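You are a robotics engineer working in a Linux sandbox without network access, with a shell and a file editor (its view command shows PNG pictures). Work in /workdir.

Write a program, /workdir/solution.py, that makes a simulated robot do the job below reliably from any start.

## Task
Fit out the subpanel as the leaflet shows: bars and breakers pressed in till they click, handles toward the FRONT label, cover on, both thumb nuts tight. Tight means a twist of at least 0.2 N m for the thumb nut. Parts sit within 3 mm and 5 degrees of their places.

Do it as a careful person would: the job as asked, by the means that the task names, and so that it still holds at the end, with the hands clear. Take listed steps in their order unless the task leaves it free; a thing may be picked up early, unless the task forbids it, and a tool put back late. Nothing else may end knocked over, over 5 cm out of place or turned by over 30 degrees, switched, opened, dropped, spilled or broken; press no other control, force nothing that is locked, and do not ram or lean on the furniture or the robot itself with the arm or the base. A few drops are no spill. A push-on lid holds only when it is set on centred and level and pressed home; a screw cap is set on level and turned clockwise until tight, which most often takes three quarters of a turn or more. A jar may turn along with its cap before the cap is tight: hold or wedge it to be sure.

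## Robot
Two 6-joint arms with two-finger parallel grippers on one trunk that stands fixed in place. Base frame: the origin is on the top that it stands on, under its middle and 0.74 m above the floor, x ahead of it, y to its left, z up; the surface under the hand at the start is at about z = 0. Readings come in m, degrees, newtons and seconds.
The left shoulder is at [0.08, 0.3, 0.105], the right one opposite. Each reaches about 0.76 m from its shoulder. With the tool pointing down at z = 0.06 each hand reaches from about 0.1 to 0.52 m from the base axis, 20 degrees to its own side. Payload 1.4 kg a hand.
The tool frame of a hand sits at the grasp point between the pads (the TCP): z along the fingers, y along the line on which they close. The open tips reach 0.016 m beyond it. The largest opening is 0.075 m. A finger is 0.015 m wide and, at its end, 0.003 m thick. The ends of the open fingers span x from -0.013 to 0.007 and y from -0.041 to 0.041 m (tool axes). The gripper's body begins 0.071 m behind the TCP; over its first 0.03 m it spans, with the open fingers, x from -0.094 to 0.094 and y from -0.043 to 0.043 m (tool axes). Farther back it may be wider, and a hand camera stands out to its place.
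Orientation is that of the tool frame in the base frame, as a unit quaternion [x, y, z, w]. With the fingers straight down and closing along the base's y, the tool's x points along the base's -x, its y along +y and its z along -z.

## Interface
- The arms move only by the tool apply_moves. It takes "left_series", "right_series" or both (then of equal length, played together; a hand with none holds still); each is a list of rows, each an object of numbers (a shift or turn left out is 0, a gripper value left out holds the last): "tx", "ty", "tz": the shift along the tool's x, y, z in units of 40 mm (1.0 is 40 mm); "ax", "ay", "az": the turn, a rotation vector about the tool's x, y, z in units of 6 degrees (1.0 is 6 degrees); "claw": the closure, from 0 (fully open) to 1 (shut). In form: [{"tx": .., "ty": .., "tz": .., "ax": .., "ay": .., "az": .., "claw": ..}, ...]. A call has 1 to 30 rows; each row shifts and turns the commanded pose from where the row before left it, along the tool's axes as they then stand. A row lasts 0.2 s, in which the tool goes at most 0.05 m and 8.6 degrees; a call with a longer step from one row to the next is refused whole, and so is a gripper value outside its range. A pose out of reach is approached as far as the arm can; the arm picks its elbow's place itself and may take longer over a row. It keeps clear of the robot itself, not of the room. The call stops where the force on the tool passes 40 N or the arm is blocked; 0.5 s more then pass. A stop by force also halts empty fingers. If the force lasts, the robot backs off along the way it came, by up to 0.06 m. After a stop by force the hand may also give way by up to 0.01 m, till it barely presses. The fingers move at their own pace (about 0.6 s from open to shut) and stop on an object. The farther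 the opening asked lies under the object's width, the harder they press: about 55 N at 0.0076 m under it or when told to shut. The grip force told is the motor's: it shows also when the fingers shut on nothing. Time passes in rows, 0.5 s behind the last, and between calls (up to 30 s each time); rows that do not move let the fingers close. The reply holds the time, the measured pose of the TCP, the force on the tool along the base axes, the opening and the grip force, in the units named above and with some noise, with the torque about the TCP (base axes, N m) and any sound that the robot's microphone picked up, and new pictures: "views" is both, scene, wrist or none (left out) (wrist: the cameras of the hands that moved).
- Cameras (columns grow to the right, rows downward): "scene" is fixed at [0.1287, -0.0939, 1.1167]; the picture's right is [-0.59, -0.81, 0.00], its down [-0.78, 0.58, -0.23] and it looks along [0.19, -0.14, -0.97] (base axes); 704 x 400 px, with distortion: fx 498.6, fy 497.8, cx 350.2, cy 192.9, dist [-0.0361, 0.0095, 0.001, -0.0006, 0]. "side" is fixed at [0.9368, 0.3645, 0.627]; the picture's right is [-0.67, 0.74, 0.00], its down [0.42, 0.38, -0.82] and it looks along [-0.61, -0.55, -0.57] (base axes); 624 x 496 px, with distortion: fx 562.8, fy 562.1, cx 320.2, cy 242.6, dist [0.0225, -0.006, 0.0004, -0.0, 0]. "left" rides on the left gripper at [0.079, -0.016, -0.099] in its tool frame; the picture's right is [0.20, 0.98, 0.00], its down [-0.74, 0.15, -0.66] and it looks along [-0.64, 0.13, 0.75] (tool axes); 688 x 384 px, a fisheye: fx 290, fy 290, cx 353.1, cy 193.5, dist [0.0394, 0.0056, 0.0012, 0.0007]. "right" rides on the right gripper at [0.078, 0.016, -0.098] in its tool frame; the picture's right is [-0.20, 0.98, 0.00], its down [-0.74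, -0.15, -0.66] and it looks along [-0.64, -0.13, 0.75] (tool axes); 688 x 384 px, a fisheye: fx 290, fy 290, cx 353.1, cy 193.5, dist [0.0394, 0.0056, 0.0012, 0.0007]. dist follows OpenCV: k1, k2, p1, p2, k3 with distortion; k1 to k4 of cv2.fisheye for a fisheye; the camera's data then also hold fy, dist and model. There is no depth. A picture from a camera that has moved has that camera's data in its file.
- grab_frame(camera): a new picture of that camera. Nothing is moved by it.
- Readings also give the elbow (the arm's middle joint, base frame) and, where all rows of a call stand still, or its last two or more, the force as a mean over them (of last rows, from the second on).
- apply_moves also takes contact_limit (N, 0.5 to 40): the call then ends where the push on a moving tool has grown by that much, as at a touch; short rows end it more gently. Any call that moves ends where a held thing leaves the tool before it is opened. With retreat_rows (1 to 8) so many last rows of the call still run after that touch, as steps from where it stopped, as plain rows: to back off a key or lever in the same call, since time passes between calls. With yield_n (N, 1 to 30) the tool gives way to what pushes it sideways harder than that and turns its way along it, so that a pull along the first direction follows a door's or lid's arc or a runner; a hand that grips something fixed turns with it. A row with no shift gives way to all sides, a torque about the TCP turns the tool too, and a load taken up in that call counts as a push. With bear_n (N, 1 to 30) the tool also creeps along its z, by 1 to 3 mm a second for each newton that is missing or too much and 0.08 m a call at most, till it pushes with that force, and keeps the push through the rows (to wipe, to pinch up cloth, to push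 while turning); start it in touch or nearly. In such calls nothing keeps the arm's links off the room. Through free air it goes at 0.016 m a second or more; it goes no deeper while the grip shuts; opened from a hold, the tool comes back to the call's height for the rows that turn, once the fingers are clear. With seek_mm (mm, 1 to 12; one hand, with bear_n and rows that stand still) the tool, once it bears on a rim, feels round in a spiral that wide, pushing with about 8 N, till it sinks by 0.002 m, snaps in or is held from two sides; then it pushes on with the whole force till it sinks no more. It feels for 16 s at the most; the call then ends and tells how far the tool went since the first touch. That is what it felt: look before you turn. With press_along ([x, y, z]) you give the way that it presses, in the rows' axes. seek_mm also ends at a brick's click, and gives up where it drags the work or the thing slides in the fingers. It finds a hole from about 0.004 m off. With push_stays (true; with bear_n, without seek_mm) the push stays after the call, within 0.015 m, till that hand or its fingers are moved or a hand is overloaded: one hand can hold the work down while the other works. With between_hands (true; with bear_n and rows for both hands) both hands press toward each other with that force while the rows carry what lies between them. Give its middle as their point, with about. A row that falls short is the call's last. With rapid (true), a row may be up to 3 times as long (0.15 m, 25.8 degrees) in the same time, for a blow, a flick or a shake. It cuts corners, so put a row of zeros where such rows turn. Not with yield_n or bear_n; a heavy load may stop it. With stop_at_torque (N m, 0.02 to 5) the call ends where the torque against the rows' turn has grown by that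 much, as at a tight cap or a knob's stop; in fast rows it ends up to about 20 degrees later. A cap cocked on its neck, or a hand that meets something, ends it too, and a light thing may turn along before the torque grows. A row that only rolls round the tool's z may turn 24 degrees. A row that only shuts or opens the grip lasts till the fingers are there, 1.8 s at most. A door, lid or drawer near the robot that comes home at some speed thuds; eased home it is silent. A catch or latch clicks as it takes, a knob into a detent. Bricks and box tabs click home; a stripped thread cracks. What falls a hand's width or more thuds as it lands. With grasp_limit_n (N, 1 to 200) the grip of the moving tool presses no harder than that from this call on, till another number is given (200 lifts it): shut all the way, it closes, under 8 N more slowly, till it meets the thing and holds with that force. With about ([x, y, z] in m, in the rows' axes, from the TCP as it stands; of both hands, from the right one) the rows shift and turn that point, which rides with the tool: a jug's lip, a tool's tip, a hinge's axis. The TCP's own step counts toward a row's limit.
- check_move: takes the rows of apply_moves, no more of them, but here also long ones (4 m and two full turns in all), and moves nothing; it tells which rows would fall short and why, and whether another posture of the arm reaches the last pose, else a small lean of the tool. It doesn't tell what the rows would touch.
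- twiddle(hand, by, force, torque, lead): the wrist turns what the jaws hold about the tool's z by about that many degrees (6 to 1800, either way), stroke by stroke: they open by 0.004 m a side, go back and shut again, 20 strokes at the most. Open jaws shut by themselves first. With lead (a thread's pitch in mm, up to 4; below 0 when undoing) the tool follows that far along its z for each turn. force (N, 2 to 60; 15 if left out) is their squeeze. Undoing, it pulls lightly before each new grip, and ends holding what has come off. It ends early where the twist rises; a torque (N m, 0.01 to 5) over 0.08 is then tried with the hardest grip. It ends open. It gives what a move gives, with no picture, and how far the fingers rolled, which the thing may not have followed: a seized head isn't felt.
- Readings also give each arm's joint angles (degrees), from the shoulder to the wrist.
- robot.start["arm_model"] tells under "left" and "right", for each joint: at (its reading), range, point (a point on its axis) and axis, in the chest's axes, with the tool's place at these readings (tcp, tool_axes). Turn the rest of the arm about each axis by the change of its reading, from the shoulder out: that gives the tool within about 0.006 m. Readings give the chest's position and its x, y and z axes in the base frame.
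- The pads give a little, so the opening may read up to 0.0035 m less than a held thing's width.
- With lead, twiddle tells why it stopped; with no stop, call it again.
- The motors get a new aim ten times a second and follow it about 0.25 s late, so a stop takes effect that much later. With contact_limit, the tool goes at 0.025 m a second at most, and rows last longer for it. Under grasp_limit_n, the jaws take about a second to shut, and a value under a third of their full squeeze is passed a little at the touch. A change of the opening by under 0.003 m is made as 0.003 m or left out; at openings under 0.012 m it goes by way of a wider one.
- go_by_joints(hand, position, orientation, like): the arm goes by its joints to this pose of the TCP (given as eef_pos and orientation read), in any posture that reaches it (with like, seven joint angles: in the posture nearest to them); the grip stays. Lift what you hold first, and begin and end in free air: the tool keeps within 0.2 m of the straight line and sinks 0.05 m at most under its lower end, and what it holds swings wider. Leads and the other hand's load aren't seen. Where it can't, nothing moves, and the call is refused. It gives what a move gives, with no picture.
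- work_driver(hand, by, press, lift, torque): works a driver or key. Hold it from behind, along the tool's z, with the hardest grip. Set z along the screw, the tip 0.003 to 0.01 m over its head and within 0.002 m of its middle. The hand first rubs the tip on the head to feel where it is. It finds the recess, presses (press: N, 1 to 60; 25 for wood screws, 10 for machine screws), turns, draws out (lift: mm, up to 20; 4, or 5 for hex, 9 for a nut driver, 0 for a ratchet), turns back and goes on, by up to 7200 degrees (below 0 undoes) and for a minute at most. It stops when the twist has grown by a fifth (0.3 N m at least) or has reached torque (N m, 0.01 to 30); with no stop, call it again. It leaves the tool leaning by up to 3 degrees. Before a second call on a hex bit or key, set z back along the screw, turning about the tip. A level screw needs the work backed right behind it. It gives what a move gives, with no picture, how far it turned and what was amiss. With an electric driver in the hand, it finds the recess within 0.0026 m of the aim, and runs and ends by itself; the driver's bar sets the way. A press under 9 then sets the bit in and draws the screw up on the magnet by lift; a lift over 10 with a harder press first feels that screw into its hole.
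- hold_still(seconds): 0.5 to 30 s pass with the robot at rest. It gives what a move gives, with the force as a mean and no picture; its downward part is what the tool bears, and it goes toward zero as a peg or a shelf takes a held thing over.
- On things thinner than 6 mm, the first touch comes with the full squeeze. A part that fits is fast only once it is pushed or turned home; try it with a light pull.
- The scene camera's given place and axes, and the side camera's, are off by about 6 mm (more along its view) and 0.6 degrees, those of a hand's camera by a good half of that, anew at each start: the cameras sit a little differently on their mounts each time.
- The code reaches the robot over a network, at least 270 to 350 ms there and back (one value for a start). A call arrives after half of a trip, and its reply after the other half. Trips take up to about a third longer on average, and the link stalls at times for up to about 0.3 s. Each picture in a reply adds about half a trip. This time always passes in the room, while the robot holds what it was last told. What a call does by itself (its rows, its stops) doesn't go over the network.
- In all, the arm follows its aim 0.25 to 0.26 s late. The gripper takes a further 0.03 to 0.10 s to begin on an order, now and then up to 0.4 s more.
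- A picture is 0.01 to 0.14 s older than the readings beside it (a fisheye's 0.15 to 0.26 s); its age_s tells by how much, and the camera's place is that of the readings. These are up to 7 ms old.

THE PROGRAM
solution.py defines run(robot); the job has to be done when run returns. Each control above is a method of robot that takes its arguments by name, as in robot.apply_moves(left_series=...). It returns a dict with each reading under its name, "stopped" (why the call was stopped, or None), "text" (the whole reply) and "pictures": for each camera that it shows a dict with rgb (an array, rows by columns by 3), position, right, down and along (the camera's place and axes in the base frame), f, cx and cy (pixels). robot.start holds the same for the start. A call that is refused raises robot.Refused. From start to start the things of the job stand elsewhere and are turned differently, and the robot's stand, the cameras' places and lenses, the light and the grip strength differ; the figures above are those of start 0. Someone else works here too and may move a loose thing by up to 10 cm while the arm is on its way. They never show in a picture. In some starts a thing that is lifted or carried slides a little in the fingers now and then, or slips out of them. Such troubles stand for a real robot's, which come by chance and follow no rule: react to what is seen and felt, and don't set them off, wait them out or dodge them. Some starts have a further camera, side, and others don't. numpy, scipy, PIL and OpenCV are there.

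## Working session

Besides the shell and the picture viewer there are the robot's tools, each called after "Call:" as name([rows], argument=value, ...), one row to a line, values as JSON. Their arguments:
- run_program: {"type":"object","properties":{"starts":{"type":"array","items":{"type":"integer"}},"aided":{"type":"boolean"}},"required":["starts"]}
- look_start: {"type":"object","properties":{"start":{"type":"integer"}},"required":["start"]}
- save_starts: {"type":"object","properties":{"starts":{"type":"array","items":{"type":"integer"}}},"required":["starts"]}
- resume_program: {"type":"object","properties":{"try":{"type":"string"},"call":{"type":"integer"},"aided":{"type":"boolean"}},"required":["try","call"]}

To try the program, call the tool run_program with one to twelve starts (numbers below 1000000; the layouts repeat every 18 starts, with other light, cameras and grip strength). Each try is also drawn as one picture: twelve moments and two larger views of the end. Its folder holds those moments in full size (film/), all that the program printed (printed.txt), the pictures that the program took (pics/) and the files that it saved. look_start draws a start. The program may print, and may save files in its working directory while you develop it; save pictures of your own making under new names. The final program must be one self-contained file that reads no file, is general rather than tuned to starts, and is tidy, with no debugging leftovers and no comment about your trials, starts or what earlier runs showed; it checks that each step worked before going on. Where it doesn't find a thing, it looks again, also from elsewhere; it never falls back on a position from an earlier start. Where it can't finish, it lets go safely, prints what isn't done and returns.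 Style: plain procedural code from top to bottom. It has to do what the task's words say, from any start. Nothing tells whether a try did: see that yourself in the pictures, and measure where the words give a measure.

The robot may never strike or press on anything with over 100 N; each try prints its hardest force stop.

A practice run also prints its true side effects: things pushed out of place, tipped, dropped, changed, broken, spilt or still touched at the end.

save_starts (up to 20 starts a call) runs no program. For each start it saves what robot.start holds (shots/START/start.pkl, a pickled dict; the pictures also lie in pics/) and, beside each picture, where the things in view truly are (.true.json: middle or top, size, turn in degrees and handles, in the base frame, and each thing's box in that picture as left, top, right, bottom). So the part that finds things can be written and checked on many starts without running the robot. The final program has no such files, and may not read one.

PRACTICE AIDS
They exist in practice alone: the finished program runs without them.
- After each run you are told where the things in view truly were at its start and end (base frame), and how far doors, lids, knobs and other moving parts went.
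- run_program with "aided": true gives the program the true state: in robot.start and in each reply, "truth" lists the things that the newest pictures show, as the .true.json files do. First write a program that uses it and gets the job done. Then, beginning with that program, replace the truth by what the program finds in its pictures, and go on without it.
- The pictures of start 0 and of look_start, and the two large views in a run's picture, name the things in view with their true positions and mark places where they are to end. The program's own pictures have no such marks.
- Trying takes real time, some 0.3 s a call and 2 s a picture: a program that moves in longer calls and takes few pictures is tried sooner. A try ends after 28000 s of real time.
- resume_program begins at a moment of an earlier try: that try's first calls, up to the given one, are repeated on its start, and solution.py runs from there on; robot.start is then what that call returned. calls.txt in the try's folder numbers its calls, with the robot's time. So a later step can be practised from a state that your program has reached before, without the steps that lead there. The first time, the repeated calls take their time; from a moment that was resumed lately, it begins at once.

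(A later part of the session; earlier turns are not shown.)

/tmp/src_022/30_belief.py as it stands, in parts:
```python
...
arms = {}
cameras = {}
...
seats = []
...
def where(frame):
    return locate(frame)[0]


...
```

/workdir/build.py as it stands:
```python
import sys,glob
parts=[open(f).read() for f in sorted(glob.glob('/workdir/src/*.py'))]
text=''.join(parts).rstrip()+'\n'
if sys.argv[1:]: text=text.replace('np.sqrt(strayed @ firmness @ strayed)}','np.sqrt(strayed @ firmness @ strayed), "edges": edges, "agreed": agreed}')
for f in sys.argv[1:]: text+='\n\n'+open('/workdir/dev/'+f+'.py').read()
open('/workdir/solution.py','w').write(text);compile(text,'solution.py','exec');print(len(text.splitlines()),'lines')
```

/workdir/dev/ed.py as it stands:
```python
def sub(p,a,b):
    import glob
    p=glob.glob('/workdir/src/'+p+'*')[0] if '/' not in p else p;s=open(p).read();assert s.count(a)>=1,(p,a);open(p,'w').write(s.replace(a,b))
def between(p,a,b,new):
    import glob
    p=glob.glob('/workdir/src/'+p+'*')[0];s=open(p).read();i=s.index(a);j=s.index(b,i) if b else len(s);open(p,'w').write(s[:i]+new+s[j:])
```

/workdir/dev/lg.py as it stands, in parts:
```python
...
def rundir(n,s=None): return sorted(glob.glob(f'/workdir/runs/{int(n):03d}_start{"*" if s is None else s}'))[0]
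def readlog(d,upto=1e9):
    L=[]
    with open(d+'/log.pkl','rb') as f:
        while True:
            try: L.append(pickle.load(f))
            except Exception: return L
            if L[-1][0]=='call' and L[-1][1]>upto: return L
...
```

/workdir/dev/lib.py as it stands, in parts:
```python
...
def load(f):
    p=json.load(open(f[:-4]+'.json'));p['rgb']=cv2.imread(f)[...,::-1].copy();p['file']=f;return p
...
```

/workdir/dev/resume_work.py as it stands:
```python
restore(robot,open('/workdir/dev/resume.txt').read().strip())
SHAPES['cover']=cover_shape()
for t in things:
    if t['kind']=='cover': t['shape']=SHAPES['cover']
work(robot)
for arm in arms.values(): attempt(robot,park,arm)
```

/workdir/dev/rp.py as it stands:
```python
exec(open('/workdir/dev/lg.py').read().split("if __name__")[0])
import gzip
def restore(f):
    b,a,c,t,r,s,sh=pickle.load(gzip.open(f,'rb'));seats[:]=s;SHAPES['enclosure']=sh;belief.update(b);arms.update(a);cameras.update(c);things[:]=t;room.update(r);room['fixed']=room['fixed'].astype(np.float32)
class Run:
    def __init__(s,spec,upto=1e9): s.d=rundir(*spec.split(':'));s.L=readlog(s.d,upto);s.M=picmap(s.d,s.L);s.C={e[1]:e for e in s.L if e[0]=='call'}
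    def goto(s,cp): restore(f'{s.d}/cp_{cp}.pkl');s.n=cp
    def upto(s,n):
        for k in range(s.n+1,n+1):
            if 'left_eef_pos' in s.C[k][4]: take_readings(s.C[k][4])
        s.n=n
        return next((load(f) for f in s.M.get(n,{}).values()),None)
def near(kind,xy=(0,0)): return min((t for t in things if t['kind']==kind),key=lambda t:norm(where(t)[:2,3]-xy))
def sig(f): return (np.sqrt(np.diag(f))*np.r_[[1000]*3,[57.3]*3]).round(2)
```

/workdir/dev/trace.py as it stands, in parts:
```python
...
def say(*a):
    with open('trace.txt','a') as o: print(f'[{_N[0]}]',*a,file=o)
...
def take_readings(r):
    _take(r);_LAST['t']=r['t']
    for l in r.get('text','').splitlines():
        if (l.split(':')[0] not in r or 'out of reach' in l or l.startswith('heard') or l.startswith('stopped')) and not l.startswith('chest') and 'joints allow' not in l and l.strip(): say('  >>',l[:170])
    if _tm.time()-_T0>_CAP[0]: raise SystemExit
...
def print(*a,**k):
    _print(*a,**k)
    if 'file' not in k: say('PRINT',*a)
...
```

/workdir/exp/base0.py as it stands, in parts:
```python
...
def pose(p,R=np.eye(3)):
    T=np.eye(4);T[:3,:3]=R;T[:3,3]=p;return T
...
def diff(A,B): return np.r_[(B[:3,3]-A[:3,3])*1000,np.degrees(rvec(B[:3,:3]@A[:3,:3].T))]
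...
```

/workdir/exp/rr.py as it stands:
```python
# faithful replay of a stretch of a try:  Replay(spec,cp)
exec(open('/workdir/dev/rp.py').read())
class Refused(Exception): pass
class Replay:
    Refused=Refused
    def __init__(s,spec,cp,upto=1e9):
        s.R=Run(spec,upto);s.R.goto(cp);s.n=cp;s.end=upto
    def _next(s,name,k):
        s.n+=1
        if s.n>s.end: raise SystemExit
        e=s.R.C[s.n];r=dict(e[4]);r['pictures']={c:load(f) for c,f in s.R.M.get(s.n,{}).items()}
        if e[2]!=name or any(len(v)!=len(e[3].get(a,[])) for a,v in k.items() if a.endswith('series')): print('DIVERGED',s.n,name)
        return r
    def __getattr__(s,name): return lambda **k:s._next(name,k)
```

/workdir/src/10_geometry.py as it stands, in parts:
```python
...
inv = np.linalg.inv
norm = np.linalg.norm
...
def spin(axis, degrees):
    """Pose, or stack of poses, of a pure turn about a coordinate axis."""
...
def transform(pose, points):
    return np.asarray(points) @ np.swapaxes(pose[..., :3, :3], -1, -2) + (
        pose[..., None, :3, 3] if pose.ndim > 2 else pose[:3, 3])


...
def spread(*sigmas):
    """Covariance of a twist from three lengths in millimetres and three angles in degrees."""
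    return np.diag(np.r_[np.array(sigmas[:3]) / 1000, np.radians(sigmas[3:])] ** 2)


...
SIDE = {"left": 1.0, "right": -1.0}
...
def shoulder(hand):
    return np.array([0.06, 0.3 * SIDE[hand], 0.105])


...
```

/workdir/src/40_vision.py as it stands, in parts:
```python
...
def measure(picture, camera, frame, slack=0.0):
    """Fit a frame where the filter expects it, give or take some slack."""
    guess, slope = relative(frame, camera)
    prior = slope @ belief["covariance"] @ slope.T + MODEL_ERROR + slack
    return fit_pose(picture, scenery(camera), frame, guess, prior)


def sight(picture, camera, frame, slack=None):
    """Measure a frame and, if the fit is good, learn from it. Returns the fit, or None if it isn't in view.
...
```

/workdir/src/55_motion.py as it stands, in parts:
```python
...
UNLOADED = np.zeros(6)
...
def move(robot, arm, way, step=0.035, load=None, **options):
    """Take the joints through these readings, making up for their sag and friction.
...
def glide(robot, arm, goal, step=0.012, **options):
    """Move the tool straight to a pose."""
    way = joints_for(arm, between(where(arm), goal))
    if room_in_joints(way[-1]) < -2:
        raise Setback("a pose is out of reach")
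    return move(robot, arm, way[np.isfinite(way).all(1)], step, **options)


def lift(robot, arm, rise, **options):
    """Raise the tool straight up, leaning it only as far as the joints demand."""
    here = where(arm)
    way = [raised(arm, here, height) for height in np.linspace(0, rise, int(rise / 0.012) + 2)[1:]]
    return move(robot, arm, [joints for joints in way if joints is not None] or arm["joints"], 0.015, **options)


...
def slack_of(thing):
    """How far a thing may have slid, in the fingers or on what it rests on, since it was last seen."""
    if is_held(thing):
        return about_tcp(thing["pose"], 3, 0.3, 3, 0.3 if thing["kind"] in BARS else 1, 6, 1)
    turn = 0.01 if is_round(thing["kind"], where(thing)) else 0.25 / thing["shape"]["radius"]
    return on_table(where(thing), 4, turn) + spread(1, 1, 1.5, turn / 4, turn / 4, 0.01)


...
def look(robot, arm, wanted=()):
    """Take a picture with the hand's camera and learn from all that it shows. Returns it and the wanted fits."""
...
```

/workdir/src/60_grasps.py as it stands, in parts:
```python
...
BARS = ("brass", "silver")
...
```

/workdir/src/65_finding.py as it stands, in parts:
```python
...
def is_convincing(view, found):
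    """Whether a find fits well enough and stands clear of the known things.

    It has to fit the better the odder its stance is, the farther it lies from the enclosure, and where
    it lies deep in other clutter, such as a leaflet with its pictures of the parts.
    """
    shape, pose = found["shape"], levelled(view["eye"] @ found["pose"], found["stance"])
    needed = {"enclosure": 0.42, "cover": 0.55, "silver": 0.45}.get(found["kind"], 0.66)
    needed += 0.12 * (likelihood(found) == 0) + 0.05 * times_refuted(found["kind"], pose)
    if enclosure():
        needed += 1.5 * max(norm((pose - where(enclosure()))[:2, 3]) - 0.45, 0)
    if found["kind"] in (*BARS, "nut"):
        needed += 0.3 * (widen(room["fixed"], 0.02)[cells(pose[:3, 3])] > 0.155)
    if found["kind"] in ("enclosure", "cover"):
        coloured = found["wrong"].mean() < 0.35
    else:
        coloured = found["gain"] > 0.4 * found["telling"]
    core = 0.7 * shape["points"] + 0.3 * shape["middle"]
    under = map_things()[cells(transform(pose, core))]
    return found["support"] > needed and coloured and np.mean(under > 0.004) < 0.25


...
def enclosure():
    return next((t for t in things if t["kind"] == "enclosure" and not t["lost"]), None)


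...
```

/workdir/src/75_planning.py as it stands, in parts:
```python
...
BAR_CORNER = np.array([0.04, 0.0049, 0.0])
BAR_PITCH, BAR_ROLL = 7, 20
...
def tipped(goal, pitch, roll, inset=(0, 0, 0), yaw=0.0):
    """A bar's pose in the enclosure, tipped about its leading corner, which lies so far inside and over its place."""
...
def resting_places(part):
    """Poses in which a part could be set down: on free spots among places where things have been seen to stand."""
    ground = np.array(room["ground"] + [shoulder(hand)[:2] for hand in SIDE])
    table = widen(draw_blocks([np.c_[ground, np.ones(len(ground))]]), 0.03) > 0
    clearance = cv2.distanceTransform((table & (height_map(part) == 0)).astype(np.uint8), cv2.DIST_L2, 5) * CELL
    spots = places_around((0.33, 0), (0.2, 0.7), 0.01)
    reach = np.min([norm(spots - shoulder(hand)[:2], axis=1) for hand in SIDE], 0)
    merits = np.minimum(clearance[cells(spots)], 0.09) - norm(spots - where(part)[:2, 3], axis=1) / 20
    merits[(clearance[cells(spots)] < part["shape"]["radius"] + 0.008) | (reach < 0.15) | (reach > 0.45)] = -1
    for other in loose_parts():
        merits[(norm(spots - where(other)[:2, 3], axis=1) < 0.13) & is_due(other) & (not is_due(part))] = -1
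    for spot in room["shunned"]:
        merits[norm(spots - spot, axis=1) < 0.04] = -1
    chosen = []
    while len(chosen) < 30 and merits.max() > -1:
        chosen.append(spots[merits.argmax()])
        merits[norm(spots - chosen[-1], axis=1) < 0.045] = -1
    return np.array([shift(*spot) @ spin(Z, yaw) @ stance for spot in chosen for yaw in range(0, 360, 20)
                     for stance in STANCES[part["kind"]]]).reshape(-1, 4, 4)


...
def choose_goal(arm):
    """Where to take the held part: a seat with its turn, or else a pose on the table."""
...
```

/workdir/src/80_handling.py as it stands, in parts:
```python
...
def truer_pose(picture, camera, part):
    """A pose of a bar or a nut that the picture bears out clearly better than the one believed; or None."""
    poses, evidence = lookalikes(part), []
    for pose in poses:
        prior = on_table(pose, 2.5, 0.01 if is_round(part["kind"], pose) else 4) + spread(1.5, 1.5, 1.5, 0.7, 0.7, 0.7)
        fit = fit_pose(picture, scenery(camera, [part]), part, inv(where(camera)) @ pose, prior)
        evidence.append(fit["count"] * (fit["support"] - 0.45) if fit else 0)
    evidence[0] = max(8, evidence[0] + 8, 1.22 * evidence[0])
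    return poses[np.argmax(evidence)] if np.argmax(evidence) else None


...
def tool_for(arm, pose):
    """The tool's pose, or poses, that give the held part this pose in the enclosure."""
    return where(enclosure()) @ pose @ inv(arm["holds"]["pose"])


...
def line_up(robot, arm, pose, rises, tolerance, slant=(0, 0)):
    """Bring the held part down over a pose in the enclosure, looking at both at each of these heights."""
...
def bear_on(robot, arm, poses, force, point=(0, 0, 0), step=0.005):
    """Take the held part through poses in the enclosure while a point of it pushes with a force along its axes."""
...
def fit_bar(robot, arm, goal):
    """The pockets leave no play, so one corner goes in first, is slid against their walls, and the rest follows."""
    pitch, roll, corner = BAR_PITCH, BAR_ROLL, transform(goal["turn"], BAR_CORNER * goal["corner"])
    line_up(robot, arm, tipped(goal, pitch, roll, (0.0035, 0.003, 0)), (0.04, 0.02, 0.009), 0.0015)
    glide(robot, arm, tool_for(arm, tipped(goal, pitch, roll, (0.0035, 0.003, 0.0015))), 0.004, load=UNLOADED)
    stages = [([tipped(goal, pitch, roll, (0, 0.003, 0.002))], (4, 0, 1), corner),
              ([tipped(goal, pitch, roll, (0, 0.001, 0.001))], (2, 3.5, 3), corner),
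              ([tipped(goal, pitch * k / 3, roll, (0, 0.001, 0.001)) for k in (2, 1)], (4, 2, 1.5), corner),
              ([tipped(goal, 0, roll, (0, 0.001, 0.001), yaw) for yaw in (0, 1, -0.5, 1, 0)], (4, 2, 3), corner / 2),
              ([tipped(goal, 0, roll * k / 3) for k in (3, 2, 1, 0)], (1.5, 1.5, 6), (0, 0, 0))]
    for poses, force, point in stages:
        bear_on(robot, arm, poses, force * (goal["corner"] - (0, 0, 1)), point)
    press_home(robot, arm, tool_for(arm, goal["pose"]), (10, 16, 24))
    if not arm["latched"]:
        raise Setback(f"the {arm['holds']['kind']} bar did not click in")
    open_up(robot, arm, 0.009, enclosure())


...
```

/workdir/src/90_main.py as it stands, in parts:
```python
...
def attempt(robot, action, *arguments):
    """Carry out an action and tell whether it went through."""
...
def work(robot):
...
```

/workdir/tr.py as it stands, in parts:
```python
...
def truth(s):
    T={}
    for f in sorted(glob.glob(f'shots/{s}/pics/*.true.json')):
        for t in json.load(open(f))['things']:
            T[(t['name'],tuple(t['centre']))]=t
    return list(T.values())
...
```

```bash
cd /workdir && cat > exp/br6.py <<'EOF'
exec(open('/workdir/dev/rp.py').read())
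import glob
spec=sys.argv[1];d=rundir(*spec.split(':'))
L=readlog(d);C=[e for e in L if e[0]=='call']
restore(sys.argv[2]);arm=next(a for a in arms.values() if a['holds']);part=arm['holds'];cam=cameras[arm['hand']]
F=sorted(glob.glob(d+'/pics/*'+arm['hand']+'.png'));P=[e for e in C if e[4]['cams']];F=F[-len(P):];k=0
seat=seats[BARS.index(part['kind'])]
for e in C:
    take_readings(e[4])
    if e[4]['cams']:
        pic=load(F[k]);k+=1
        if e[1]<11:
            for t in (part,enclosure()): sight(pic,cam,t,slack_of(t))
        fb=measure(pic,cam,part,spread(.5,.3,.5,.3,1,.3));fe=measure(pic,cam,enclosure(),spread(2,2,2,.5,.5,.5))
        T=inv(seat['pose'])@inv(fe['pose'])@fb['pose']
        if T[0,0]<0: T=T@spin(Z,180)
        B=inv(where(enclosure())@seat['pose'])@where(part)
        if B[0,0]<0: B=B@spin(Z,180)
        c=[[-.04,-.0049,0],[.04,-.0049,0]]
        print(e[1],f"{fb['support']:.2f} {fe['support']:.2f}",'seen',(1000*transform(T,c)-np.multiply(c,1000)).round(1).tolist(),'believed',(1000*transform(B,c)-np.multiply(c,1000)).round(1).tolist())
EOF
OMP_NUM_THREADS=1 python exp/br6.py 034:72 runs/032_start72/cp_69.pkl
```

```text
2 0.65 0.78 seen [[3.7, -1.7, 39.0], [3.0, -2.3, 48.9]] believed [[3.4, -1.8, 38.6], [2.9, -1.9, 48.0]]
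4 0.56 0.77 seen [[1.3, 3.7, 20.7], [1.0, 3.7, 28.1]] believed [[1.3, 3.9, 20.0], [0.8, 3.6, 29.3]]
7 0.57 0.80 seen [[3.7, 2.2, 22.2], [3.3, 2.8, 30.1]] believed [[3.7, 2.5, 21.6], [3.1, 2.6, 31.4]]
9 0.68 0.79 seen [[4.3, 2.2, 8.2], [3.6, 2.0, 18.7]] believed [[3.9, 2.3, 8.0], [3.3, 2.3, 18.1]]
12 0.66 0.77 seen [[0.0, 3.1, 2.7], [-0.5, 3.4, 11.4]] believed [[-2.2, 2.7, 1.8], [-2.7, 3.1, 10.8]]
14 0.61 0.76 seen [[0.1, 1.1, 1.6], [-0.3, 1.0, 10.4]] believed [[-0.8, -0.4, 0.0], [-1.4, -0.4, 9.3]]
16 0.63 0.77 seen [[0.1, 1.2, 1.4], [-0.2, 1.2, 7.3]] believed [[-2.7, 0.1, 0.2], [-2.9, 0.3, 6.5]]
18 0.61 0.75 seen [[0.2, 1.2, 1.5], [0.2, 0.9, 4.6]] believed [[-3.0, 0.1, 0.5], [-3.1, 0.2, 3.5]]
20 0.65 0.75 seen [[0.1, 0.7, 2.8], [0.1, 0.2, 3.2]] believed [[-2.9, -0.2, 1.8], [-2.9, -0.2, 1.7]]
22 0.63 0.72 seen [[-0.0, 0.6, 3.1], [-0.0, 0.7, 3.0]] believed [[-2.9, -0.4, 2.1], [-2.9, 0.2, 1.8]]
24 0.62 0.73 seen [[-0.1, 0.6, 3.1], [-0.1, 0.7, 3.0]] believed [[-3.0, -0.1, 2.1], [-3.0, 0.2, 1.8]]
26 0.62 0.74 seen [[-0.0, 0.5, 3.3], [-0.0, 1.0, 3.2]] believed [[-3.0, -0.3, 2.4], [-3.0, 0.5, 1.8]]
28 0.61 0.76 seen [[-0.0, 0.5, 3.4], [-0.0, 1.0, 3.2]] believed [[-2.9, -0.4, 2.3], [-2.9, 0.4, 1.6]]
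30 0.61 0.77 seen [[-0.1, 0.6, 3.0], [-0.1, 1.1, 3.0]] believed [[-2.0, -0.2, 2.1], [-2.0, 0.3, 1.8]]
32 0.59 0.77 seen [[0.1, 0.6, 2.9], [0.1, 0.8, 4.2]] believed [[-1.3, 0.2, 2.1], [-1.3, 0.2, 3.1]]
34 0.57 0.76 seen [[0.1, 0.2, 4.2], [0.1, 0.9, 5.2]] believed [[-1.5, -0.2, 3.6], [-1.5, 0.2, 4.2]]
36 0.55 0.74 seen [[-0.1, 0.3, 5.2], [-0.1, 0.9, 6.3]] believed [[-1.4, 0.1, 4.7], [-1.4, 0.2, 5.3]]
```

```bash
cd /workdir && cat > /tmp/e1.py <<'EOF'
exec(open('/workdir/dev/ed.py').read())
sub('80_', '''              ([tipped(goal, 0, roll * k / 3) for k in (3, 2, 1, 0)], (1.5, 1.5, 6), (0, 0, 0))]
''', '''              ([tipped(goal, 0, 0.6 * roll, (0, 0, 0.001), yaw) for yaw in (0, -1, 0.7, -0.5)], (1, 4.5, 2), (0, 0, 0)),
              ([tipped(goal, 0, roll * k / 5) for k in (3, 2, 1, 0)], (1, 2.5, 6), (0, 0, 0))]
''')
EOF
python /tmp/e1.py; python build.py hooks trace
```

```text
2655 lines
```

Call:
resume_program(try="032_start72", call=69)

```text
start 72: the program ran to its end; ended at 394 s after 48 calls; force stops 0; side effects: none; picture: runs/035_start72/film.png
truly, at the start (base frame, m): subpanel enclosure middle [0.296, -0.202, 0.033], turned -91.0 degrees; panel cover middle [0.497, -0.205, 0.01], turned -91.0 degrees; brass ground bar middle [0.475, 0.025, 0.008], turned -100.0 degrees; silver neutral bar middle [0.452, -0.455, 0.008], turned -91.0 degrees; green double breaker middle [0.382, -0.442, 0.033], turned -79.0 degrees; red twenty amp breaker middle [0.292, 0.017, 0.012], turned -106.0 degrees; red twenty amp breaker middle [0.265, -0.4, 0.033], turned -90.0 degrees; blue fifteen amp breaker middle [0.162, 0.014, 0.033], turned -103.0 degrees; yellow twenty five amp breaker middle [0.398, 0.004, 0.033], turned -93.0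 degrees; blue fifteen amp breaker middle [0.277, -0.454, 0.012], turned -112.0 degrees; blue fifteen amp breaker middle [0.283, 0.158, 0.012], turned 73.0 degrees; red twenty amp breaker middle [0.38, 0.052, 0.033], turned -90.0 degrees; yellow twenty five amp breaker middle [0.188, -0.499, 0.033], turned -102.0 degrees; red twenty amp breaker middle [0.435, 0.167, 0.012], turned 139.0 degrees; blue fifteen amp breaker middle [0.399, -0.538, 0.033], turned -76.0 degrees; thumb nut middle [0.543, 0.07, 0.008], turned -67.0 degrees
truly, at the end (base frame, m): subpanel enclosure middle [0.296, -0.202, 0.033], turned -91.0 degrees; panel cover middle [0.497, -0.205, 0.01], turned -91.0 degrees; brass ground bar middle [0.475, 0.025, 0.008], turned -100.0 degrees; silver neutral bar middle [0.357, -0.234, 0.038], turned -91.0 degrees; green double breaker middle [0.382, -0.442, 0.033], turned -79.0 degrees; red twenty amp breaker middle [0.292, 0.017, 0.012], turned -106.0 degrees; red twenty amp breaker middle [0.265, -0.4, 0.033], turned -90.0 degrees; blue fifteen amp breaker middle [0.162, 0.014, 0.033], turned -103.0 degrees; yellow twenty five amp breaker middle [0.398, 0.004, 0.033], turned -93.0 degrees; blue fifteen amp breaker middle [0.277, -0.454, 0.012], turned -112.0 degrees; blue fifteen amp breaker middle [0.283, 0.158, 0.012], turned 73.0 degrees; red twenty amp breaker middle [0.38, 0.052, 0.033], turned -90.0 degrees; yellow twenty five amp breaker middle [0.188, -0.499, 0.033], turned -102.0 degrees; red twenty amp breaker middle [0.435, 0.167, 0.012], turned 139.0 degrees; blue fifteen amp breaker middle [0.399, -0.538, 0.033], turned -76.0 degrees; thumb nut middle [0.543, 0.07, 0.008], turned -67.0 degrees
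```

```bash
cd /workdir && grep -E "bear|snap" runs/035_start72/trace.txt | cut -c1-140; OMP_NUM_THREADS=1 python exp/br6.py 035:72 runs/032_start72/cp_69.pkl | cut -c1-70
```

```text
[11]   bear [-4.0, -0.0, -1.0] F [-1.6, -2.7, 2.6] off [2.8, -0.4, 0.1, 0.2, -0.6, 0.2]
[13]   bear [-2.0, -3.5, -3.0] F [1.9, -1.7, 2.4] off [0.8, 1.7, -0.5, 0.4, -0.4, 0.0]
[15]   bear [-4.0, -2.0, -1.5] F [2.4, -2.1, 1.7] off [3.4, 0.7, -0.2, 0.2, -0.6, 0.2]
[17]   bear [-4.0, -2.0, -1.5] F [1.7, -1.7, 2.1] off [3.5, 1.1, -0.6, 0.2, -0.6, 0.3]
[19]   bear [-4.0, -2.0, -3.0] F [2.4, -2.5, 3.4] off [3.5, 0.8, -1.0, 0.4, -0.9, 0.0]
[21]   bear [-4.0, -2.0, -3.0] F [1.9, -1.8, 3.8] off [3.5, 1.4, -0.9, 0.2, -0.7, -0.9]
[23]   bear [-4.0, -2.0, -3.0] F [0.1, -3.1, 2.3] off [3.6, 0.5, -1.1, 0.2, -1.2, 0.2]
[25]   bear [-4.0, -2.0, -3.0] F [1.8, -1.1, 3.8] off [3.5, 1.3, -1.0, 0.4, -0.9, -0.9]
[27]   bear [-4.0, -2.0, -3.0] F [0.8, -5.2, 1.8] off [3.0, 0.6, -1.1, 0.3, -1.0, -0.2]
[29]   bear [-1.0, -4.5, -2.0] F [3.0, -0.4, 1.8] off [1.6, 2.0, -0.6, 0.3, -0.1, 0.1]
[31]   bear [-1.0, -4.5, -2.0] F [1.4, -1.4, 1.4] off [1.3, 1.6, -1.2, 0.6, -0.2, 0.5]
[33]   bear [-1.0, -4.5, -2.0] F [4.9, 0.6, 1.8] off [1.0, 2.4, -0.9, 0.3, -0.1, -0.6]
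[35]   bear [-1.0, -4.5, -2.0] F [1.9, -0.9, 2.0] off [1.1, 1.5, -0.9, 0.6, -0.3, 0.2]
[37]   bear [-1.0, -2.5, -6.0] F [1.9, -0.5, 7.3] off [1.4, 1.3, -0.3, 0.4, -0.5, -0.1]
[39]   bear [-1.0, -2.5, -6.0] F [0.3, -0.7, 5.2] off [2.0, 1.2, -0.4, 0.1, -0.5, -0.2]
[41]   bear [-1.0, -2.5, -6.0] F [0.0, 0.0, 5.3] off [2.2, 1.6, -0.2, 0.4, -0.5, -0.4]
[43]   >> heard: snap
[43]   bear [-1.0, -2.5, -6.0] F [-1.0, -1.7, 7.3] off [1.9, 2.0, -1.1, 0.6, -0.7, -0.4]
2 0.56 0.78 seen [[3.4, -2.4, 37.3], [3.0, -2.6, 45.3]] believed [[3.4
4 0.59 0.78 seen [[0.8, 3.7, 21.8], [0.5, 4.3, 28.5]] believed [[0.9, 
7 0.64 0.79 seen [[4.1, 1.9, 19.5], [3.5, 1.7, 29.6]] believed [[4.1, 
9 0.62 0.78 seen [[3.2, 3.2, 10.0], [2.7, 3.2, 19.6]] believed [[3.2, 
12 0.67 0.75 seen [[-0.5, 3.8, 2.8], [-1.3, 3.6, 14.0]] believed [[-3.
14 0.67 0.76 seen [[-0.3, 1.3, 1.1], [-1.1, 1.0, 12.0]] believed [[-0.
16 0.64 0.75 seen [[-0.5, 1.4, 0.9], [-0.9, 0.9, 9.0]] believed [[-3.4
18 0.59 0.76 seen [[-1.0, 1.9, 0.2], [-1.2, 1.2, 5.5]] believed [[-3.5
20 0.65 0.75 seen [[-0.8, 1.6, 0.5], [-0.8, 1.1, 1.8]] believed [[-3.6
22 0.66 0.75 seen [[-0.8, 1.6, 0.5], [-0.8, 1.0, 1.6]] believed [[-3.6
24 0.69 0.76 seen [[-0.7, 1.6, 0.6], [-0.7, 0.7, 1.6]] believed [[-3.6
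26 0.68 0.74 seen [[-0.8, 1.6, 0.5], [-0.8, 1.0, 1.4]] believed [[-3.6
28 0.66 0.74 seen [[-0.8, 1.6, 0.5], [-0.8, 1.1, 1.6]] believed [[-3.1
30 0.65 0.78 seen [[-0.0, 0.9, 0.7], [-0.1, 0.4, 3.0]] believed [[-1.6
32 0.60 0.78 seen [[-0.3, 1.3, -0.2], [-0.3, 0.0, 2.2]] believed [[-1.
34 0.60 0.79 seen [[-0.5, 1.3, -0.4], [-0.6, 0.8, 1.5]] believed [[-1.
36 0.58 0.78 seen [[-0.4, 1.3, -0.2], [-0.4, 0.3, 2.2]] believed [[-1.
38 0.62 0.77 seen [[-0.5, 1.3, -0.5], [-0.5, 0.5, 1.6]] believed [[-1.
40 0.64 0.77 seen [[-0.3, 1.2, -0.3], [-0.4, 0.3, 2.1]] believed [[-2.
42 0.64 0.76 seen [[-0.6, 0.7, -0.5], [-0.6, -0.2, 2.3]] believed [[-2
44 0.67 0.72 seen [[-0.6, 0.4, -0.7], [-0.6, -0.1, 0.7]] believed [[-2
48 0.17 0.71 seen [[-1.4, 3.3, 35.1], [-1.4, 2.8, 35.1]] believed [[-0
```

```bash
cd /workdir && cat > dev/resume.py <<'EOF'
restore(robot,'/workdir/runs/032_start72/cp_69.pkl')
def _x(robot):
    arm=arms['right'];goal=choose_goal(arm)
    pitch, roll, corner = BAR_PITCH, BAR_ROLL, transform(goal["turn"], BAR_CORNER * goal["corner"])
    for k in range(12):
        say('==== try',k)
        line_up(robot, arm, tipped(goal, pitch, roll, (0.0035, 0.003, 0)), (0.02, 0.009), 0.0015)
        glide(robot, arm, tool_for(arm, tipped(goal, pitch, roll, (0.0035, 0.003, 0.0015))), 0.004, load=UNLOADED)
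        stages = [([tipped(goal, pitch, roll, (0, 0.003, 0.002))], (4, 0, 1), corner),
              ([tipped(goal, pitch, roll, (0, 0.001, 0.001))], (2, 3.5, 3), corner),
              ([tipped(goal, pitch * k / 3, roll, (0, 0.001, 0.001)) for k in (2, 1)], (4, 2, 1.5), corner),
              ([tipped(goal, 0, roll, (0, 0.001, 0.001), yaw) for yaw in (0, 1, -0.5, 1, 0)], (4, 2, 3), corner / 2),
              ([tipped(goal, 0, 0.6 * roll, (0, 0, 0.001), yaw) for yaw in (0, -1, 0.7, -0.5)], (1, 4.5, 2), (0, 0, 0)),
              ([tipped(goal, 0, roll * k / 5) for k in (3, 2, 1)], (1, 2.5, 2), (0, 0, 0))]
        for poses, force, point in stages:
            bear_on(robot, arm, poses, force * (goal["corner"] - (0, 0, 1)), point)
        move(robot, arm, arm["joints"], load=UNLOADED)
        lift(robot,arm,0.03)
        look(robot,arm,[arm['holds']])
attempt(robot,_x)
EOF
```

```text
(no output)
```

Call:
resume_program(try="032_start72", call=69)

```text
start 72: the program ran to its end; ended at 713 s after 180 calls; force stops 0; side effects: sub neutral is still touched; picture: runs/036_start72/film.png
truly, at the start (base frame, m): subpanel enclosure middle [0.296, -0.202, 0.033], turned -91.0 degrees; panel cover middle [0.497, -0.205, 0.01], turned -91.0 degrees; brass ground bar middle [0.475, 0.025, 0.008], turned -100.0 degrees; silver neutral bar middle [0.452, -0.455, 0.008], turned -91.0 degrees; green double breaker middle [0.382, -0.442, 0.033], turned -79.0 degrees; red twenty amp breaker middle [0.292, 0.017, 0.012], turned -106.0 degrees; red twenty amp breaker middle [0.265, -0.4, 0.033], turned -90.0 degrees; blue fifteen amp breaker middle [0.162, 0.014, 0.033], turned -103.0 degrees; yellow twenty five amp breaker middle [0.398, 0.004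, 0.033], turned -93.0 degrees; blue fifteen amp breaker middle [0.277, -0.454, 0.012], turned -112.0 degrees; blue fifteen amp breaker middle [0.283, 0.158, 0.012], turned 73.0 degrees; red twenty amp breaker middle [0.38, 0.052, 0.033], turned -90.0 degrees; yellow twenty five amp breaker middle [0.188, -0.499, 0.033], turned -102.0 degrees; red twenty amp breaker middle [0.435, 0.167, 0.012], turned 139.0 degrees; blue fifteen amp breaker middle [0.399, -0.538, 0.033], turned -76.0 degrees; thumb nut middle [0.543, 0.07, 0.008], turned -67.0 degrees
truly, at the end (base frame, m): subpanel enclosure middle [0.296, -0.202, 0.033], turned -91.0 degrees; panel cover middle [0.497, -0.205, 0.01], turned -91.0 degrees; brass ground bar middle [0.475, 0.025, 0.008], turned -100.0 degrees; silver neutral bar middle [0.359, -0.232, 0.07], turned -91.0 degrees; green double breaker middle [0.382, -0.442, 0.033], turned -79.0 degrees; red twenty amp breaker middle [0.292, 0.017, 0.012], turned -106.0 degrees; red twenty amp breaker middle [0.265, -0.4, 0.033], turned -90.0 degrees; blue fifteen amp breaker middle [0.162, 0.014, 0.033], turned -103.0 degrees; yellow twenty five amp breaker middle [0.398, 0.004, 0.033], turned -93.0 degrees; blue fifteen amp breaker middle [0.277, -0.454, 0.012], turned -112.0 degrees; blue fifteen amp breaker middle [0.283, 0.158, 0.012], turned 73.0 degrees; red twenty amp breaker middle [0.38, 0.052, 0.033], turned -90.0 degrees; yellow twenty five amp breaker middle [0.188, -0.499, 0.033], turned -102.0 degrees; red twenty amp breaker middle [0.435, 0.167, 0.012], turned 139.0 degrees; blue fifteen amp breaker middle [0.399, -0.538, 0.033], turned -76.0 degrees; thumb nut middle [0.543, 0.07, 0.008], turned -67.0 degrees
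```

```bash
cd /workdir && python - <<'EOF'
import re
T=open('/workdir/runs/036_start72/trace.txt').read().split('==== try')[1:]
for t in T:
    O=[eval(x.split(' off ')[1]) for x in t.splitlines() if ' bear ' in x]
    print('z',[o[2] for o in O],'x',[o[0] for o in O],'y',[o[1] for o in O],re.findall('heard.*|PRINT.*',t))
EOF
cat /tmp/a.txt /tmp/b.txt
```

```text
z [-0.5, -1.1, -0.5, 1.5, 0.6, 2.0] x [2.4, 1.2, 3.6, 3.5, 1.8, 1.1] y [0.1, 1.6, 0.9, 1.0, 2.1, 1.3] []
z [0.2, -0.3, -0.3, 0.1, -0.2, 1.3] x [1.9, 1.1, 3.2, 3.3, 1.3, 1.0] y [0.2, 1.0, 1.2, 1.1, 2.1, 1.6] []
z [0.4, -0.4, 0.1, 2.2, 0.7, 1.8] x [1.9, 0.3, 2.4, 2.7, 1.0, 0.5] y [0.2, 1.7, 1.2, 1.0, 2.2, 1.4] []
z [0.1, -0.3, 0.1, 2.3, 0.7, 1.7] x [2.0, 0.2, 2.5, 2.5, 0.7, 0.6] y [-0.7, 1.7, 1.4, 1.0, 2.1, 1.3] []
z [0.6, 0.3, 0.2, 2.2, 0.6, 1.8] x [1.8, 0.5, 2.5, 3.0, 1.0, 0.7] y [0.3, 1.5, 1.4, 1.0, 2.2, 1.5] []
z [-0.0, 0.0, 0.3, 2.6, 1.1, 2.6] x [1.5, 0.6, 2.6, 2.7, 0.8, 0.8] y [-0.9, 1.1, 1.2, 1.1, 2.4, 1.6] []
z [0.3, 0.1, 0.6, 2.6, 0.8, 2.4] x [1.5, 0.5, 2.7, 3.0, 1.0, 0.6] y [-0.0, 2.0, 1.4, 1.3, 2.6, 2.0] []
z [0.6, 0.4, 0.5, 1.1, 0.4, 1.9] x [1.8, 0.6, 2.7, 2.8, 1.1, 1.3] y [-0.1, 1.6, 1.3, 1.5, 2.2, 1.9] []
z [0.8, 0.4, 0.6, 2.2, 1.0, 2.2] x [2.4, 1.0, 3.2, 3.3, 1.4, 1.3] y [0.3, 1.8, 1.5, 1.3, 2.5, 2.1] []
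z [0.7, 0.2, 0.6, 2.7, 1.2, 2.0] x [1.6, 0.0, 2.4, 2.4, 0.6, 0.4] y [0.2, 2.0, 1.7, 1.5, 2.5, 1.8] []
z [0.5, 0.6, 0.7, 2.6, 2.2, 2.9] x [1.6, 0.4, 2.4, 2.9, 1.3, 1.4] y [0.4, 1.9, 1.0, 1.0, 2.5, 2.3] []
z [0.6, 0.5, 0.4, 2.5, 1.0, 2.8] x [1.8, 0.7, 2.9, 3.0, 0.6, 0.9] y [-0.3, 1.6, 1.6, 1.2, 2.6, 2.0] []
032:75 182
032:74 337
032:72 414
032:73 540
032:76 597
032:77 714
032:78 820
032:87 958
031:64 105
031:65 181
031:66 271
031:67 329
031:68 536
031:69 634
031:70 743
031:71 855
```

```bash
cd /workdir && cp dev/resume_work.py dev/resume.py && python - <<'EOF'
import pickle,numpy as np
D=pickle.load(open('exp/si1a.pkl','rb'))+pickle.load(open('exp/si1b.pkl','rb'))
T=[d for d in D if d['d']<0.008];F=[d for d in D if d['d']>0.03]
print(len(T),len(F))
print('true: ok',sum(d['ok'] for d in T),'ok2',sum(d['ok2'] for d in T),' false: ok',sum(d['ok'] for d in F),'ok2',sum(d['ok2'] for d in F))
def row(d): return f"{d['spec']} {d['call']} st{d['st']} xy {(d['xy']*1000).round()} d {d['d']*1000:.0f} su {d['su']:.2f} n {d['count']:.0f} gain {d['gain']:.2f} in {d['inside']:.2f} ar {d['around']:.2f} free {d['free']:.2f} {d['ok']} {d['ok2']}"
# best true per view
V={}
for d in T:
    k=(d['spec'],d['call'])
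    if k not in V or d['su']>V[k]['su']: V[k]=d
print('views with true',len(V),'ok',sum(any(t['ok'] for t in T if (t['spec'],t['call'])==k) for k in V))
for k,d in V.items():
    if not any(t['ok'] for t in T if (t['spec'],t['call'])==k): print(row(d))
print('false')
for d in sorted(F,key=lambda d:-d['su'])[:25]: print(row(d))
EOF
```

```text
101 1556
true: ok 64 ok2 70  false: ok 4 ok2 11
views with true 29 ok 23
032:75 30 st1 xy [ 546. -262.] d 5 su 0.65 n 178 gain -0.04 in 0.75 ar 0.18 free 0.79 False True
032:75 47 st1 xy [ 546. -264.] d 3 su 0.77 n 358 gain -0.01 in 0.99 ar 0.18 free 0.99 False True
032:78 30 st0 xy [ 412. -447.] d 3 su 0.70 n 335 gain 1.01 in 0.66 ar 0.42 free 0.45 False False
032:78 32 st0 xy [ 413. -446.] d 4 su 0.64 n 260 gain 0.88 in 0.32 ar 0.45 free 0.35 False False
031:64 32 st1 xy [ 436. -558.] d 6 su 0.41 n 300 gain 0.93 in 0.91 ar 0.23 free 0.74 False False
031:69 34 st1 xy [ 391. -538.] d 7 su 0.50 n 177 gain 0.37 in 0.84 ar 0.16 free 0.92 False True
false
031:68 37 st0 xy [ 501. -346.] d 37 su 0.64 n 162 gain 0.90 in 0.72 ar 0.28 free 0.81 True True
031:70 40 st0 xy [ 440. -587.] d 30 su 0.52 n 315 gain 0.66 in 0.85 ar 0.39 free 0.66 True True
031:70 42 st0 xy [ 440. -587.] d 30 su 0.52 n 289 gain 0.70 in 0.82 ar 0.43 free 0.43 True True
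032:75 59 st1 xy [731. 100.] d 411 su 0.52 n 71 gain -0.15 in 1.00 ar 0.94 free 0.88 False True
031:68 26 st0 xy [156. 138.] d 560 su 0.52 n 224 gain -0.54 in 0.00 ar 0.29 free 0.57 False True
031:70 25 st0 xy [ 440. -586.] d 30 su 0.51 n 425 gain 0.81 in 0.88 ar 0.39 free 0.74 True True
032:75 76 st1 xy [715. -58.] d 268 su 0.50 n 260 gain -0.05 in 1.00 ar 0.83 free 0.86 False True
031:68 26 st0 xy [156. 139.] d 560 su 0.49 n 244 gain -0.52 in 0.01 ar 0.29 free 0.57 False True
031:68 81 st0 xy [ 404. -171.] d 165 su 0.48 n 207 gain -0.60 in 0.00 ar 0.34 free 0.22 False True
032:87 64 st0 xy [ 547. -261.] d 322 su 0.48 n 412 gain 0.03 in 1.00 ar 0.43 free 0.65 False False
032:87 64 st0 xy [ 550. -243.] d 339 su 0.48 n 409 gain 0.05 in 1.00 ar 0.46 free 0.68 False False
032:87 64 st0 xy [ 550. -242.] d 339 su 0.48 n 410 gain 0.06 in 1.00 ar 0.46 free 0.68 False False
031:68 39 st0 xy [ 148. -366.] d 349 su 0.47 n 227 gain -0.30 in 0.29 ar 0.38 free 0.65 False True
031:68 76 st1 xy [678.   3.] d 365 su 0.47 n 256 gain 0.24 in 1.00 ar 0.63 free 0.81 False False
032:87 64 st0 xy [ 550. -251.] d 332 su 0.47 n 403 gain 0.04 in 1.00 ar 0.41 free 0.64 False False
032:74 49 st0 xy [ 717. -461.] d 284 su 0.46 n 193 gain 0.83 in 1.00 ar 0.54 free 0.58 False False
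032:74 31 st0 xy [ 475. -283.] d 33 su 0.45 n 273 gain 0.35 in 0.64 ar 0.33 free 0.44 False True
032:74 95 st0 xy [650. -66.] d 306 su 0.45 n 381 gain 0.35 in 1.00 ar 0.69 free 1.00 False False
032:75 45 st1 xy [656.  -5.] d 284 su 0.45 n 234 gain 0.31 in 1.00 ar 0.64 free 0.89 False False
032:74 49 st0 xy [ 694. -457.] d 262 su 0.45 n 211 gain 0.60 in 0.99 ar 0.57 free 0.71 False False
032:74 49 st0 xy [ 717. -461.] d 284 su 0.44 n 194 gain 0.83 in 1.00 ar 0.54 free 0.58 False False
032:75 45 st1 xy [738. -16.] d 316 su 0.44 n 157 gain 0.05 in 0.83 ar 0.93 free 0.77 False False
032:74 95 st0 xy [650. -66.] d 306 su 0.44 n 383 gain 0.35 in 1.00 ar 0.69 free 1.00 False False
031:70 27 st0 xy [ 165. -516.] d 298 su 0.43 n 298 gain -0.03 in 0.41 ar 0.37 free 0.69 False False
032:75 59 st1 xy [734. 102.] d 414 su 0.43 n 130 gain 0.32 in 1.00 ar 0.93 free 0.85 False False
```

```bash
cd /workdir && cat > /tmp/t1.py <<'EOF'
exec(open('/workdir/dev/rp.py').read())
R=[]
for k in range(18):
    for t in truth(k):
        if any(w in t['name'] for w in ('bar','nut','breaker','cover')):
            c=np.array(t['centre'][:2]);R.append((round(min(norm(c-(0.08,s*.3)) for s in (-1,1)),3),k,t['name'],c.tolist()))
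for r in sorted(R)[-8:]: print(r)
EOF
python /tmp/t1.py; grep -n "def shoulder" -A4 src/*.py; python dev/tv.py 032:74 | fold -w 200;  python dev/tv.py 032:72 762-792 | cut -c1-160
```

```text
(np.float64(0.491), 12, 'blue fifteen amp breaker', [0.392, -0.679])
(np.float64(0.495), 8, 'silver neutral bar', [0.474, -0.599])
(np.float64(0.5), 5, 'brass ground bar', [0.484, 0.005])
(np.float64(0.515), 8, 'thumb nut', [0.537, -0.063])
(np.float64(0.517), 0, 'thumb nut', [0.543, 0.07])
(np.float64(0.517), 12, 'silver neutral bar', [0.472, -0.637])
(np.float64(0.519), 10, 'thumb nut', [0.556, -0.092])
(np.float64(0.543), 7, 'thumb nut', [0.542, 0.015])
src/10_geometry.py:91:def shoulder(hand):
src/10_geometry.py-92-    return np.array([0.06, 0.3 * SIDE[hand], 0.105])
src/10_geometry.py-93-
src/10_geometry.py-94-
src/10_geometry.py-95-def links(hand, joints):
032_start74 |0 SURVEY 128:real 568 |128 br0L >0 |156 si0R !160:silver is not of colour, or not wa |163 si2R !165:silver is not of colour, or not wa |168 si0R >1 |197 ye0R >10 LOST yellow [ 247. -123. 
  74.] !211:a has slipped out of fingers |214 SURVEY 256:recover yellow 6 score 1.26 up [0.0 0.2 1.0] [ 246. -123. 48.] 258:real 952 |258 ye0R >6 |286 re0R >11 |312 bl0R >12 |338 bl0R >8 |365 re0L >3 
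|395 re0L >4 |425 bl0L/6 >5 |451 gr0R >t0 |470 gr0L >2 |501 bl0R >t0 |521 bl0R >7 |549 ye0R >t0 |566 ye0R >10 |594 re2L >t2 |613 re2R !621:fingers did not get round |624 re2R >t0 |643 re0R >9 |667 co0
R >13 |690 nu0R >15 716:tighten |787 nu0L >14 814:tighten !900:The subpanel is fitted out. END real 2471 cpu 342 t 2636

[763] >> heard: snap
[766] look red 0.89/1.3/542 enc 0.83/1.3/3643
[766] off [-0.6 -0.3 0 -0.4 0.5 -1.6]
[766] == cover st0 [ 490 -207] right g1/0 cost 0 real 1859 cpu 261 t 1951
[768] look cov 0.01/0.7/1006 BAD
[769] look cov 0.00/1.1/997 BAD
[769] LOST cover [ 490. -207. 0.]
[769] PRINT Setback: the cover part is not seen where it should be
[769] == draw back
[772] == survey ['cover']
[775] found cover cover 0 0 [ 472 -256] su 0.99 sc 1.19
[775] surveyed missing [] real 1872
[775] == cover st0 [ 472 -256] right g2/0 cost 1.2 real 1872 cpu 263 t 1972
[778] look cov 0.88/1.2/1038
[780] look cov 0.74/1.1/1017
[781] down [-0.3 -0.3 -0.4 -0.2 -0.1 0.2]
[782] width 0.0118
[784] look cov 0.57/3.7/1058
[784] goal table st0 [ 471 -257] in hand [-8.7 -1.3 22.2 10.4 4.1 2.9]
[786] look cov 0.38/0.7/1057 BAD
[792] look cov 0.87/3.1/982
[792] == cover st0 [ 475 -265] right g2/0 cost 0.3 real 1904 cpu 267 t 2009
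```

```bash
cd /workdir && cat > /tmp/e1.py <<'EOF'
exec(open('/workdir/dev/ed.py').read())
sub('10_', '''def links(hand, joints):''', '''def reach_to(places):
    """How far places on the table are from the nearer shoulder."""
    return np.min([norm(places - shoulder(hand)[:2], axis=-1) for hand in SIDE], 0)


def links(hand, joints):''')
sub('75_', '''    reach = np.min([norm(spots - shoulder(hand)[:2], axis=1) for hand in SIDE], 0)
''', '''    reach = reach_to(spots)
''')
sub('65_', '''    It has to fit the better the odder its stance is, the farther it lies from the enclosure, and where
    it lies deep in other clutter, such as a leaflet with its pictures of the parts.
''', '''    It has to fit the better the odder its stance is, the farther it lies from the enclosure and the arms, and where
    it lies deep in other clutter, such as a leaflet with its pictures of the parts. Silver may mirror any colour.
''')
sub('65_', '''    if enclosure():
        needed += 1.5 * max(norm((pose - where(enclosure()))[:2, 3]) - 0.45, 0)
''', '''    if enclosure():
        needed += max(1.5 * (norm((pose - where(enclosure()))[:2, 3]) - 0.45), 3 * (reach_to(pose[:2, 3]) - 0.56), 0)
''')
sub('65_', '''        coloured = found["gain"] > 0.4 * found["telling"]
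''', '''        coloured = found["gain"] > 0.4 * found["telling"] or found["kind"] == "silver" and found["support"] > needed + 0.15
''')
EOF
python /tmp/e1.py; python build.py; awk 'length>120{print FILENAME": "FNR": "length}' src/*.py; sed -n '/^def is_convincing/,/^def identify/p' src/65_finding.py
```

```text
2563 lines
src/65_finding.py: 228: 123
def is_convincing(view, found):
    """Whether a find fits well enough and stands clear of the known things.

    It has to fit the better the odder its stance is, the farther it lies from the enclosure and the arms, and where
    it lies deep in other clutter, such as a leaflet with its pictures of the parts. Silver may mirror any colour.
    """
    shape, pose = found["shape"], levelled(view["eye"] @ found["pose"], found["stance"])
    needed = {"enclosure": 0.42, "cover": 0.55, "silver": 0.45}.get(found["kind"], 0.66)
    needed += 0.12 * (likelihood(found) == 0) + 0.05 * times_refuted(found["kind"], pose)
    if enclosure():
        needed += max(1.5 * (norm((pose - where(enclosure()))[:2, 3]) - 0.45), 3 * (reach_to(pose[:2, 3]) - 0.56), 0)
    if found["kind"] in (*BARS, "nut"):
        needed += 0.3 * (widen(room["fixed"], 0.02)[cells(pose[:3, 3])] > 0.155)
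    if found["kind"] in ("enclosure", "cover"):
        coloured = found["wrong"].mean() < 0.35
    else:
        coloured = found["gain"] > 0.4 * found["telling"] or found["kind"] == "silver" and found["support"] > needed + 0.15
    core = 0.7 * shape["points"] + 0.3 * shape["middle"]
    under = map_things()[cells(transform(pose, core))]
    return found["support"] > needed and coloured and np.mean(under > 0.004) < 0.25


def identify(view, kind, pose):
```

```bash
cd /workdir && cat > /tmp/e1.py <<'EOF'
exec(open('/workdir/dev/ed.py').read())
sub('65_', '''        coloured = found["gain"] > 0.4 * found["telling"] or found["kind"] == "silver" and found["support"] > needed + 0.15
''', '''        coloured = found["gain"] > 0.4 * found["telling"]
    if not coloured:
        needed += 0.15 if found["kind"] == "silver" else np.inf
''')
sub('65_', '''needed and coloured and np.mean''', '''needed and np.mean''')
EOF
python /tmp/e1.py; python build.py; python dev/lint.py; awk 'length>120{print FILENAME": "FNR": "length}' src/*.py; python build.py hooks trace; cat > /tmp/t2.py <<'EOF'
exec(open('/workdir/exp/rr.py').read())
# largest joint stride in recorded moves: replay a stretch with nuts and travel
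_m=move;big=[]
def move(robot,arm,way,*a,**k):
    big.append(np.abs(np.diff(np.r_[[arm['joints']],np.atleast_2d(way)],axis=0)).max());return _m(robot,arm,way,*a,**k)
rb=Replay('032:74',594,760)
try: work(rb)
except SystemExit: pass
print(np.sort(big)[-6:].round(1),len(big))
EOF
OMP_NUM_THREADS=1 timeout 500 python /tmp/t2.py 2>&1 | tail -8
```

```text
2565 lines
keys once ['left', '_eef_pos', '_orientation', 'position', 'down', 'along', '_width', 'dist', ' ', 'pop', 'tx', 'ty', 'tz', 'ax', 'ay', 'az', 'claw', '_series', 'told', 'wrist', 'breaker', '_wrist_torque']
spacing 16 ------------------------ poses
2662 lines
    ~~~~~~~^^^^^^^^^^^^^^^^^^^^^^^^^^^^^^^^^
  File "/workdir/src/80_handling.py", line 15, in confirm
    picture, fits = look(robot, arm, wanted)
                    ~~~~^^^^^^^^^^^^^^^^^^^^
  File "/workdir/src/55_motion.py", line 164, in look
    picture = send(robot, arm, [], still=1, views="wrist")["pictures"][arm["hand"]]
              ~~~~~~~~~~~~~~~~~~~~~~~~~~~~~~~~~~~~~~~~~~~~~~~~~~~~~~~~^^^^^^^^^^^^^
KeyError: 'right'
```

```bash
cd /workdir && sed -i 's/^except SystemExit: pass/except (SystemExit,KeyError): print("ended",rb.n)/' /tmp/t2.py && OMP_NUM_THREADS=1 timeout 500 python /tmp/t2.py 2>&1 | tail -8; sed -n 14,18p solution.py
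```

```text
Setback: the fingers did not get round the part
DIVERGED 701 apply_moves
DIVERGED 702 apply_moves
DIVERGED 703 apply_moves
ended 703
[ 5.9  6.1  6.3  7.1  9.9 16.2] 61
from scipy.spatial.transform import Rotation

# ---------------------------------------------------------------- poses

X, Y, Z = 0, 1, 2
```

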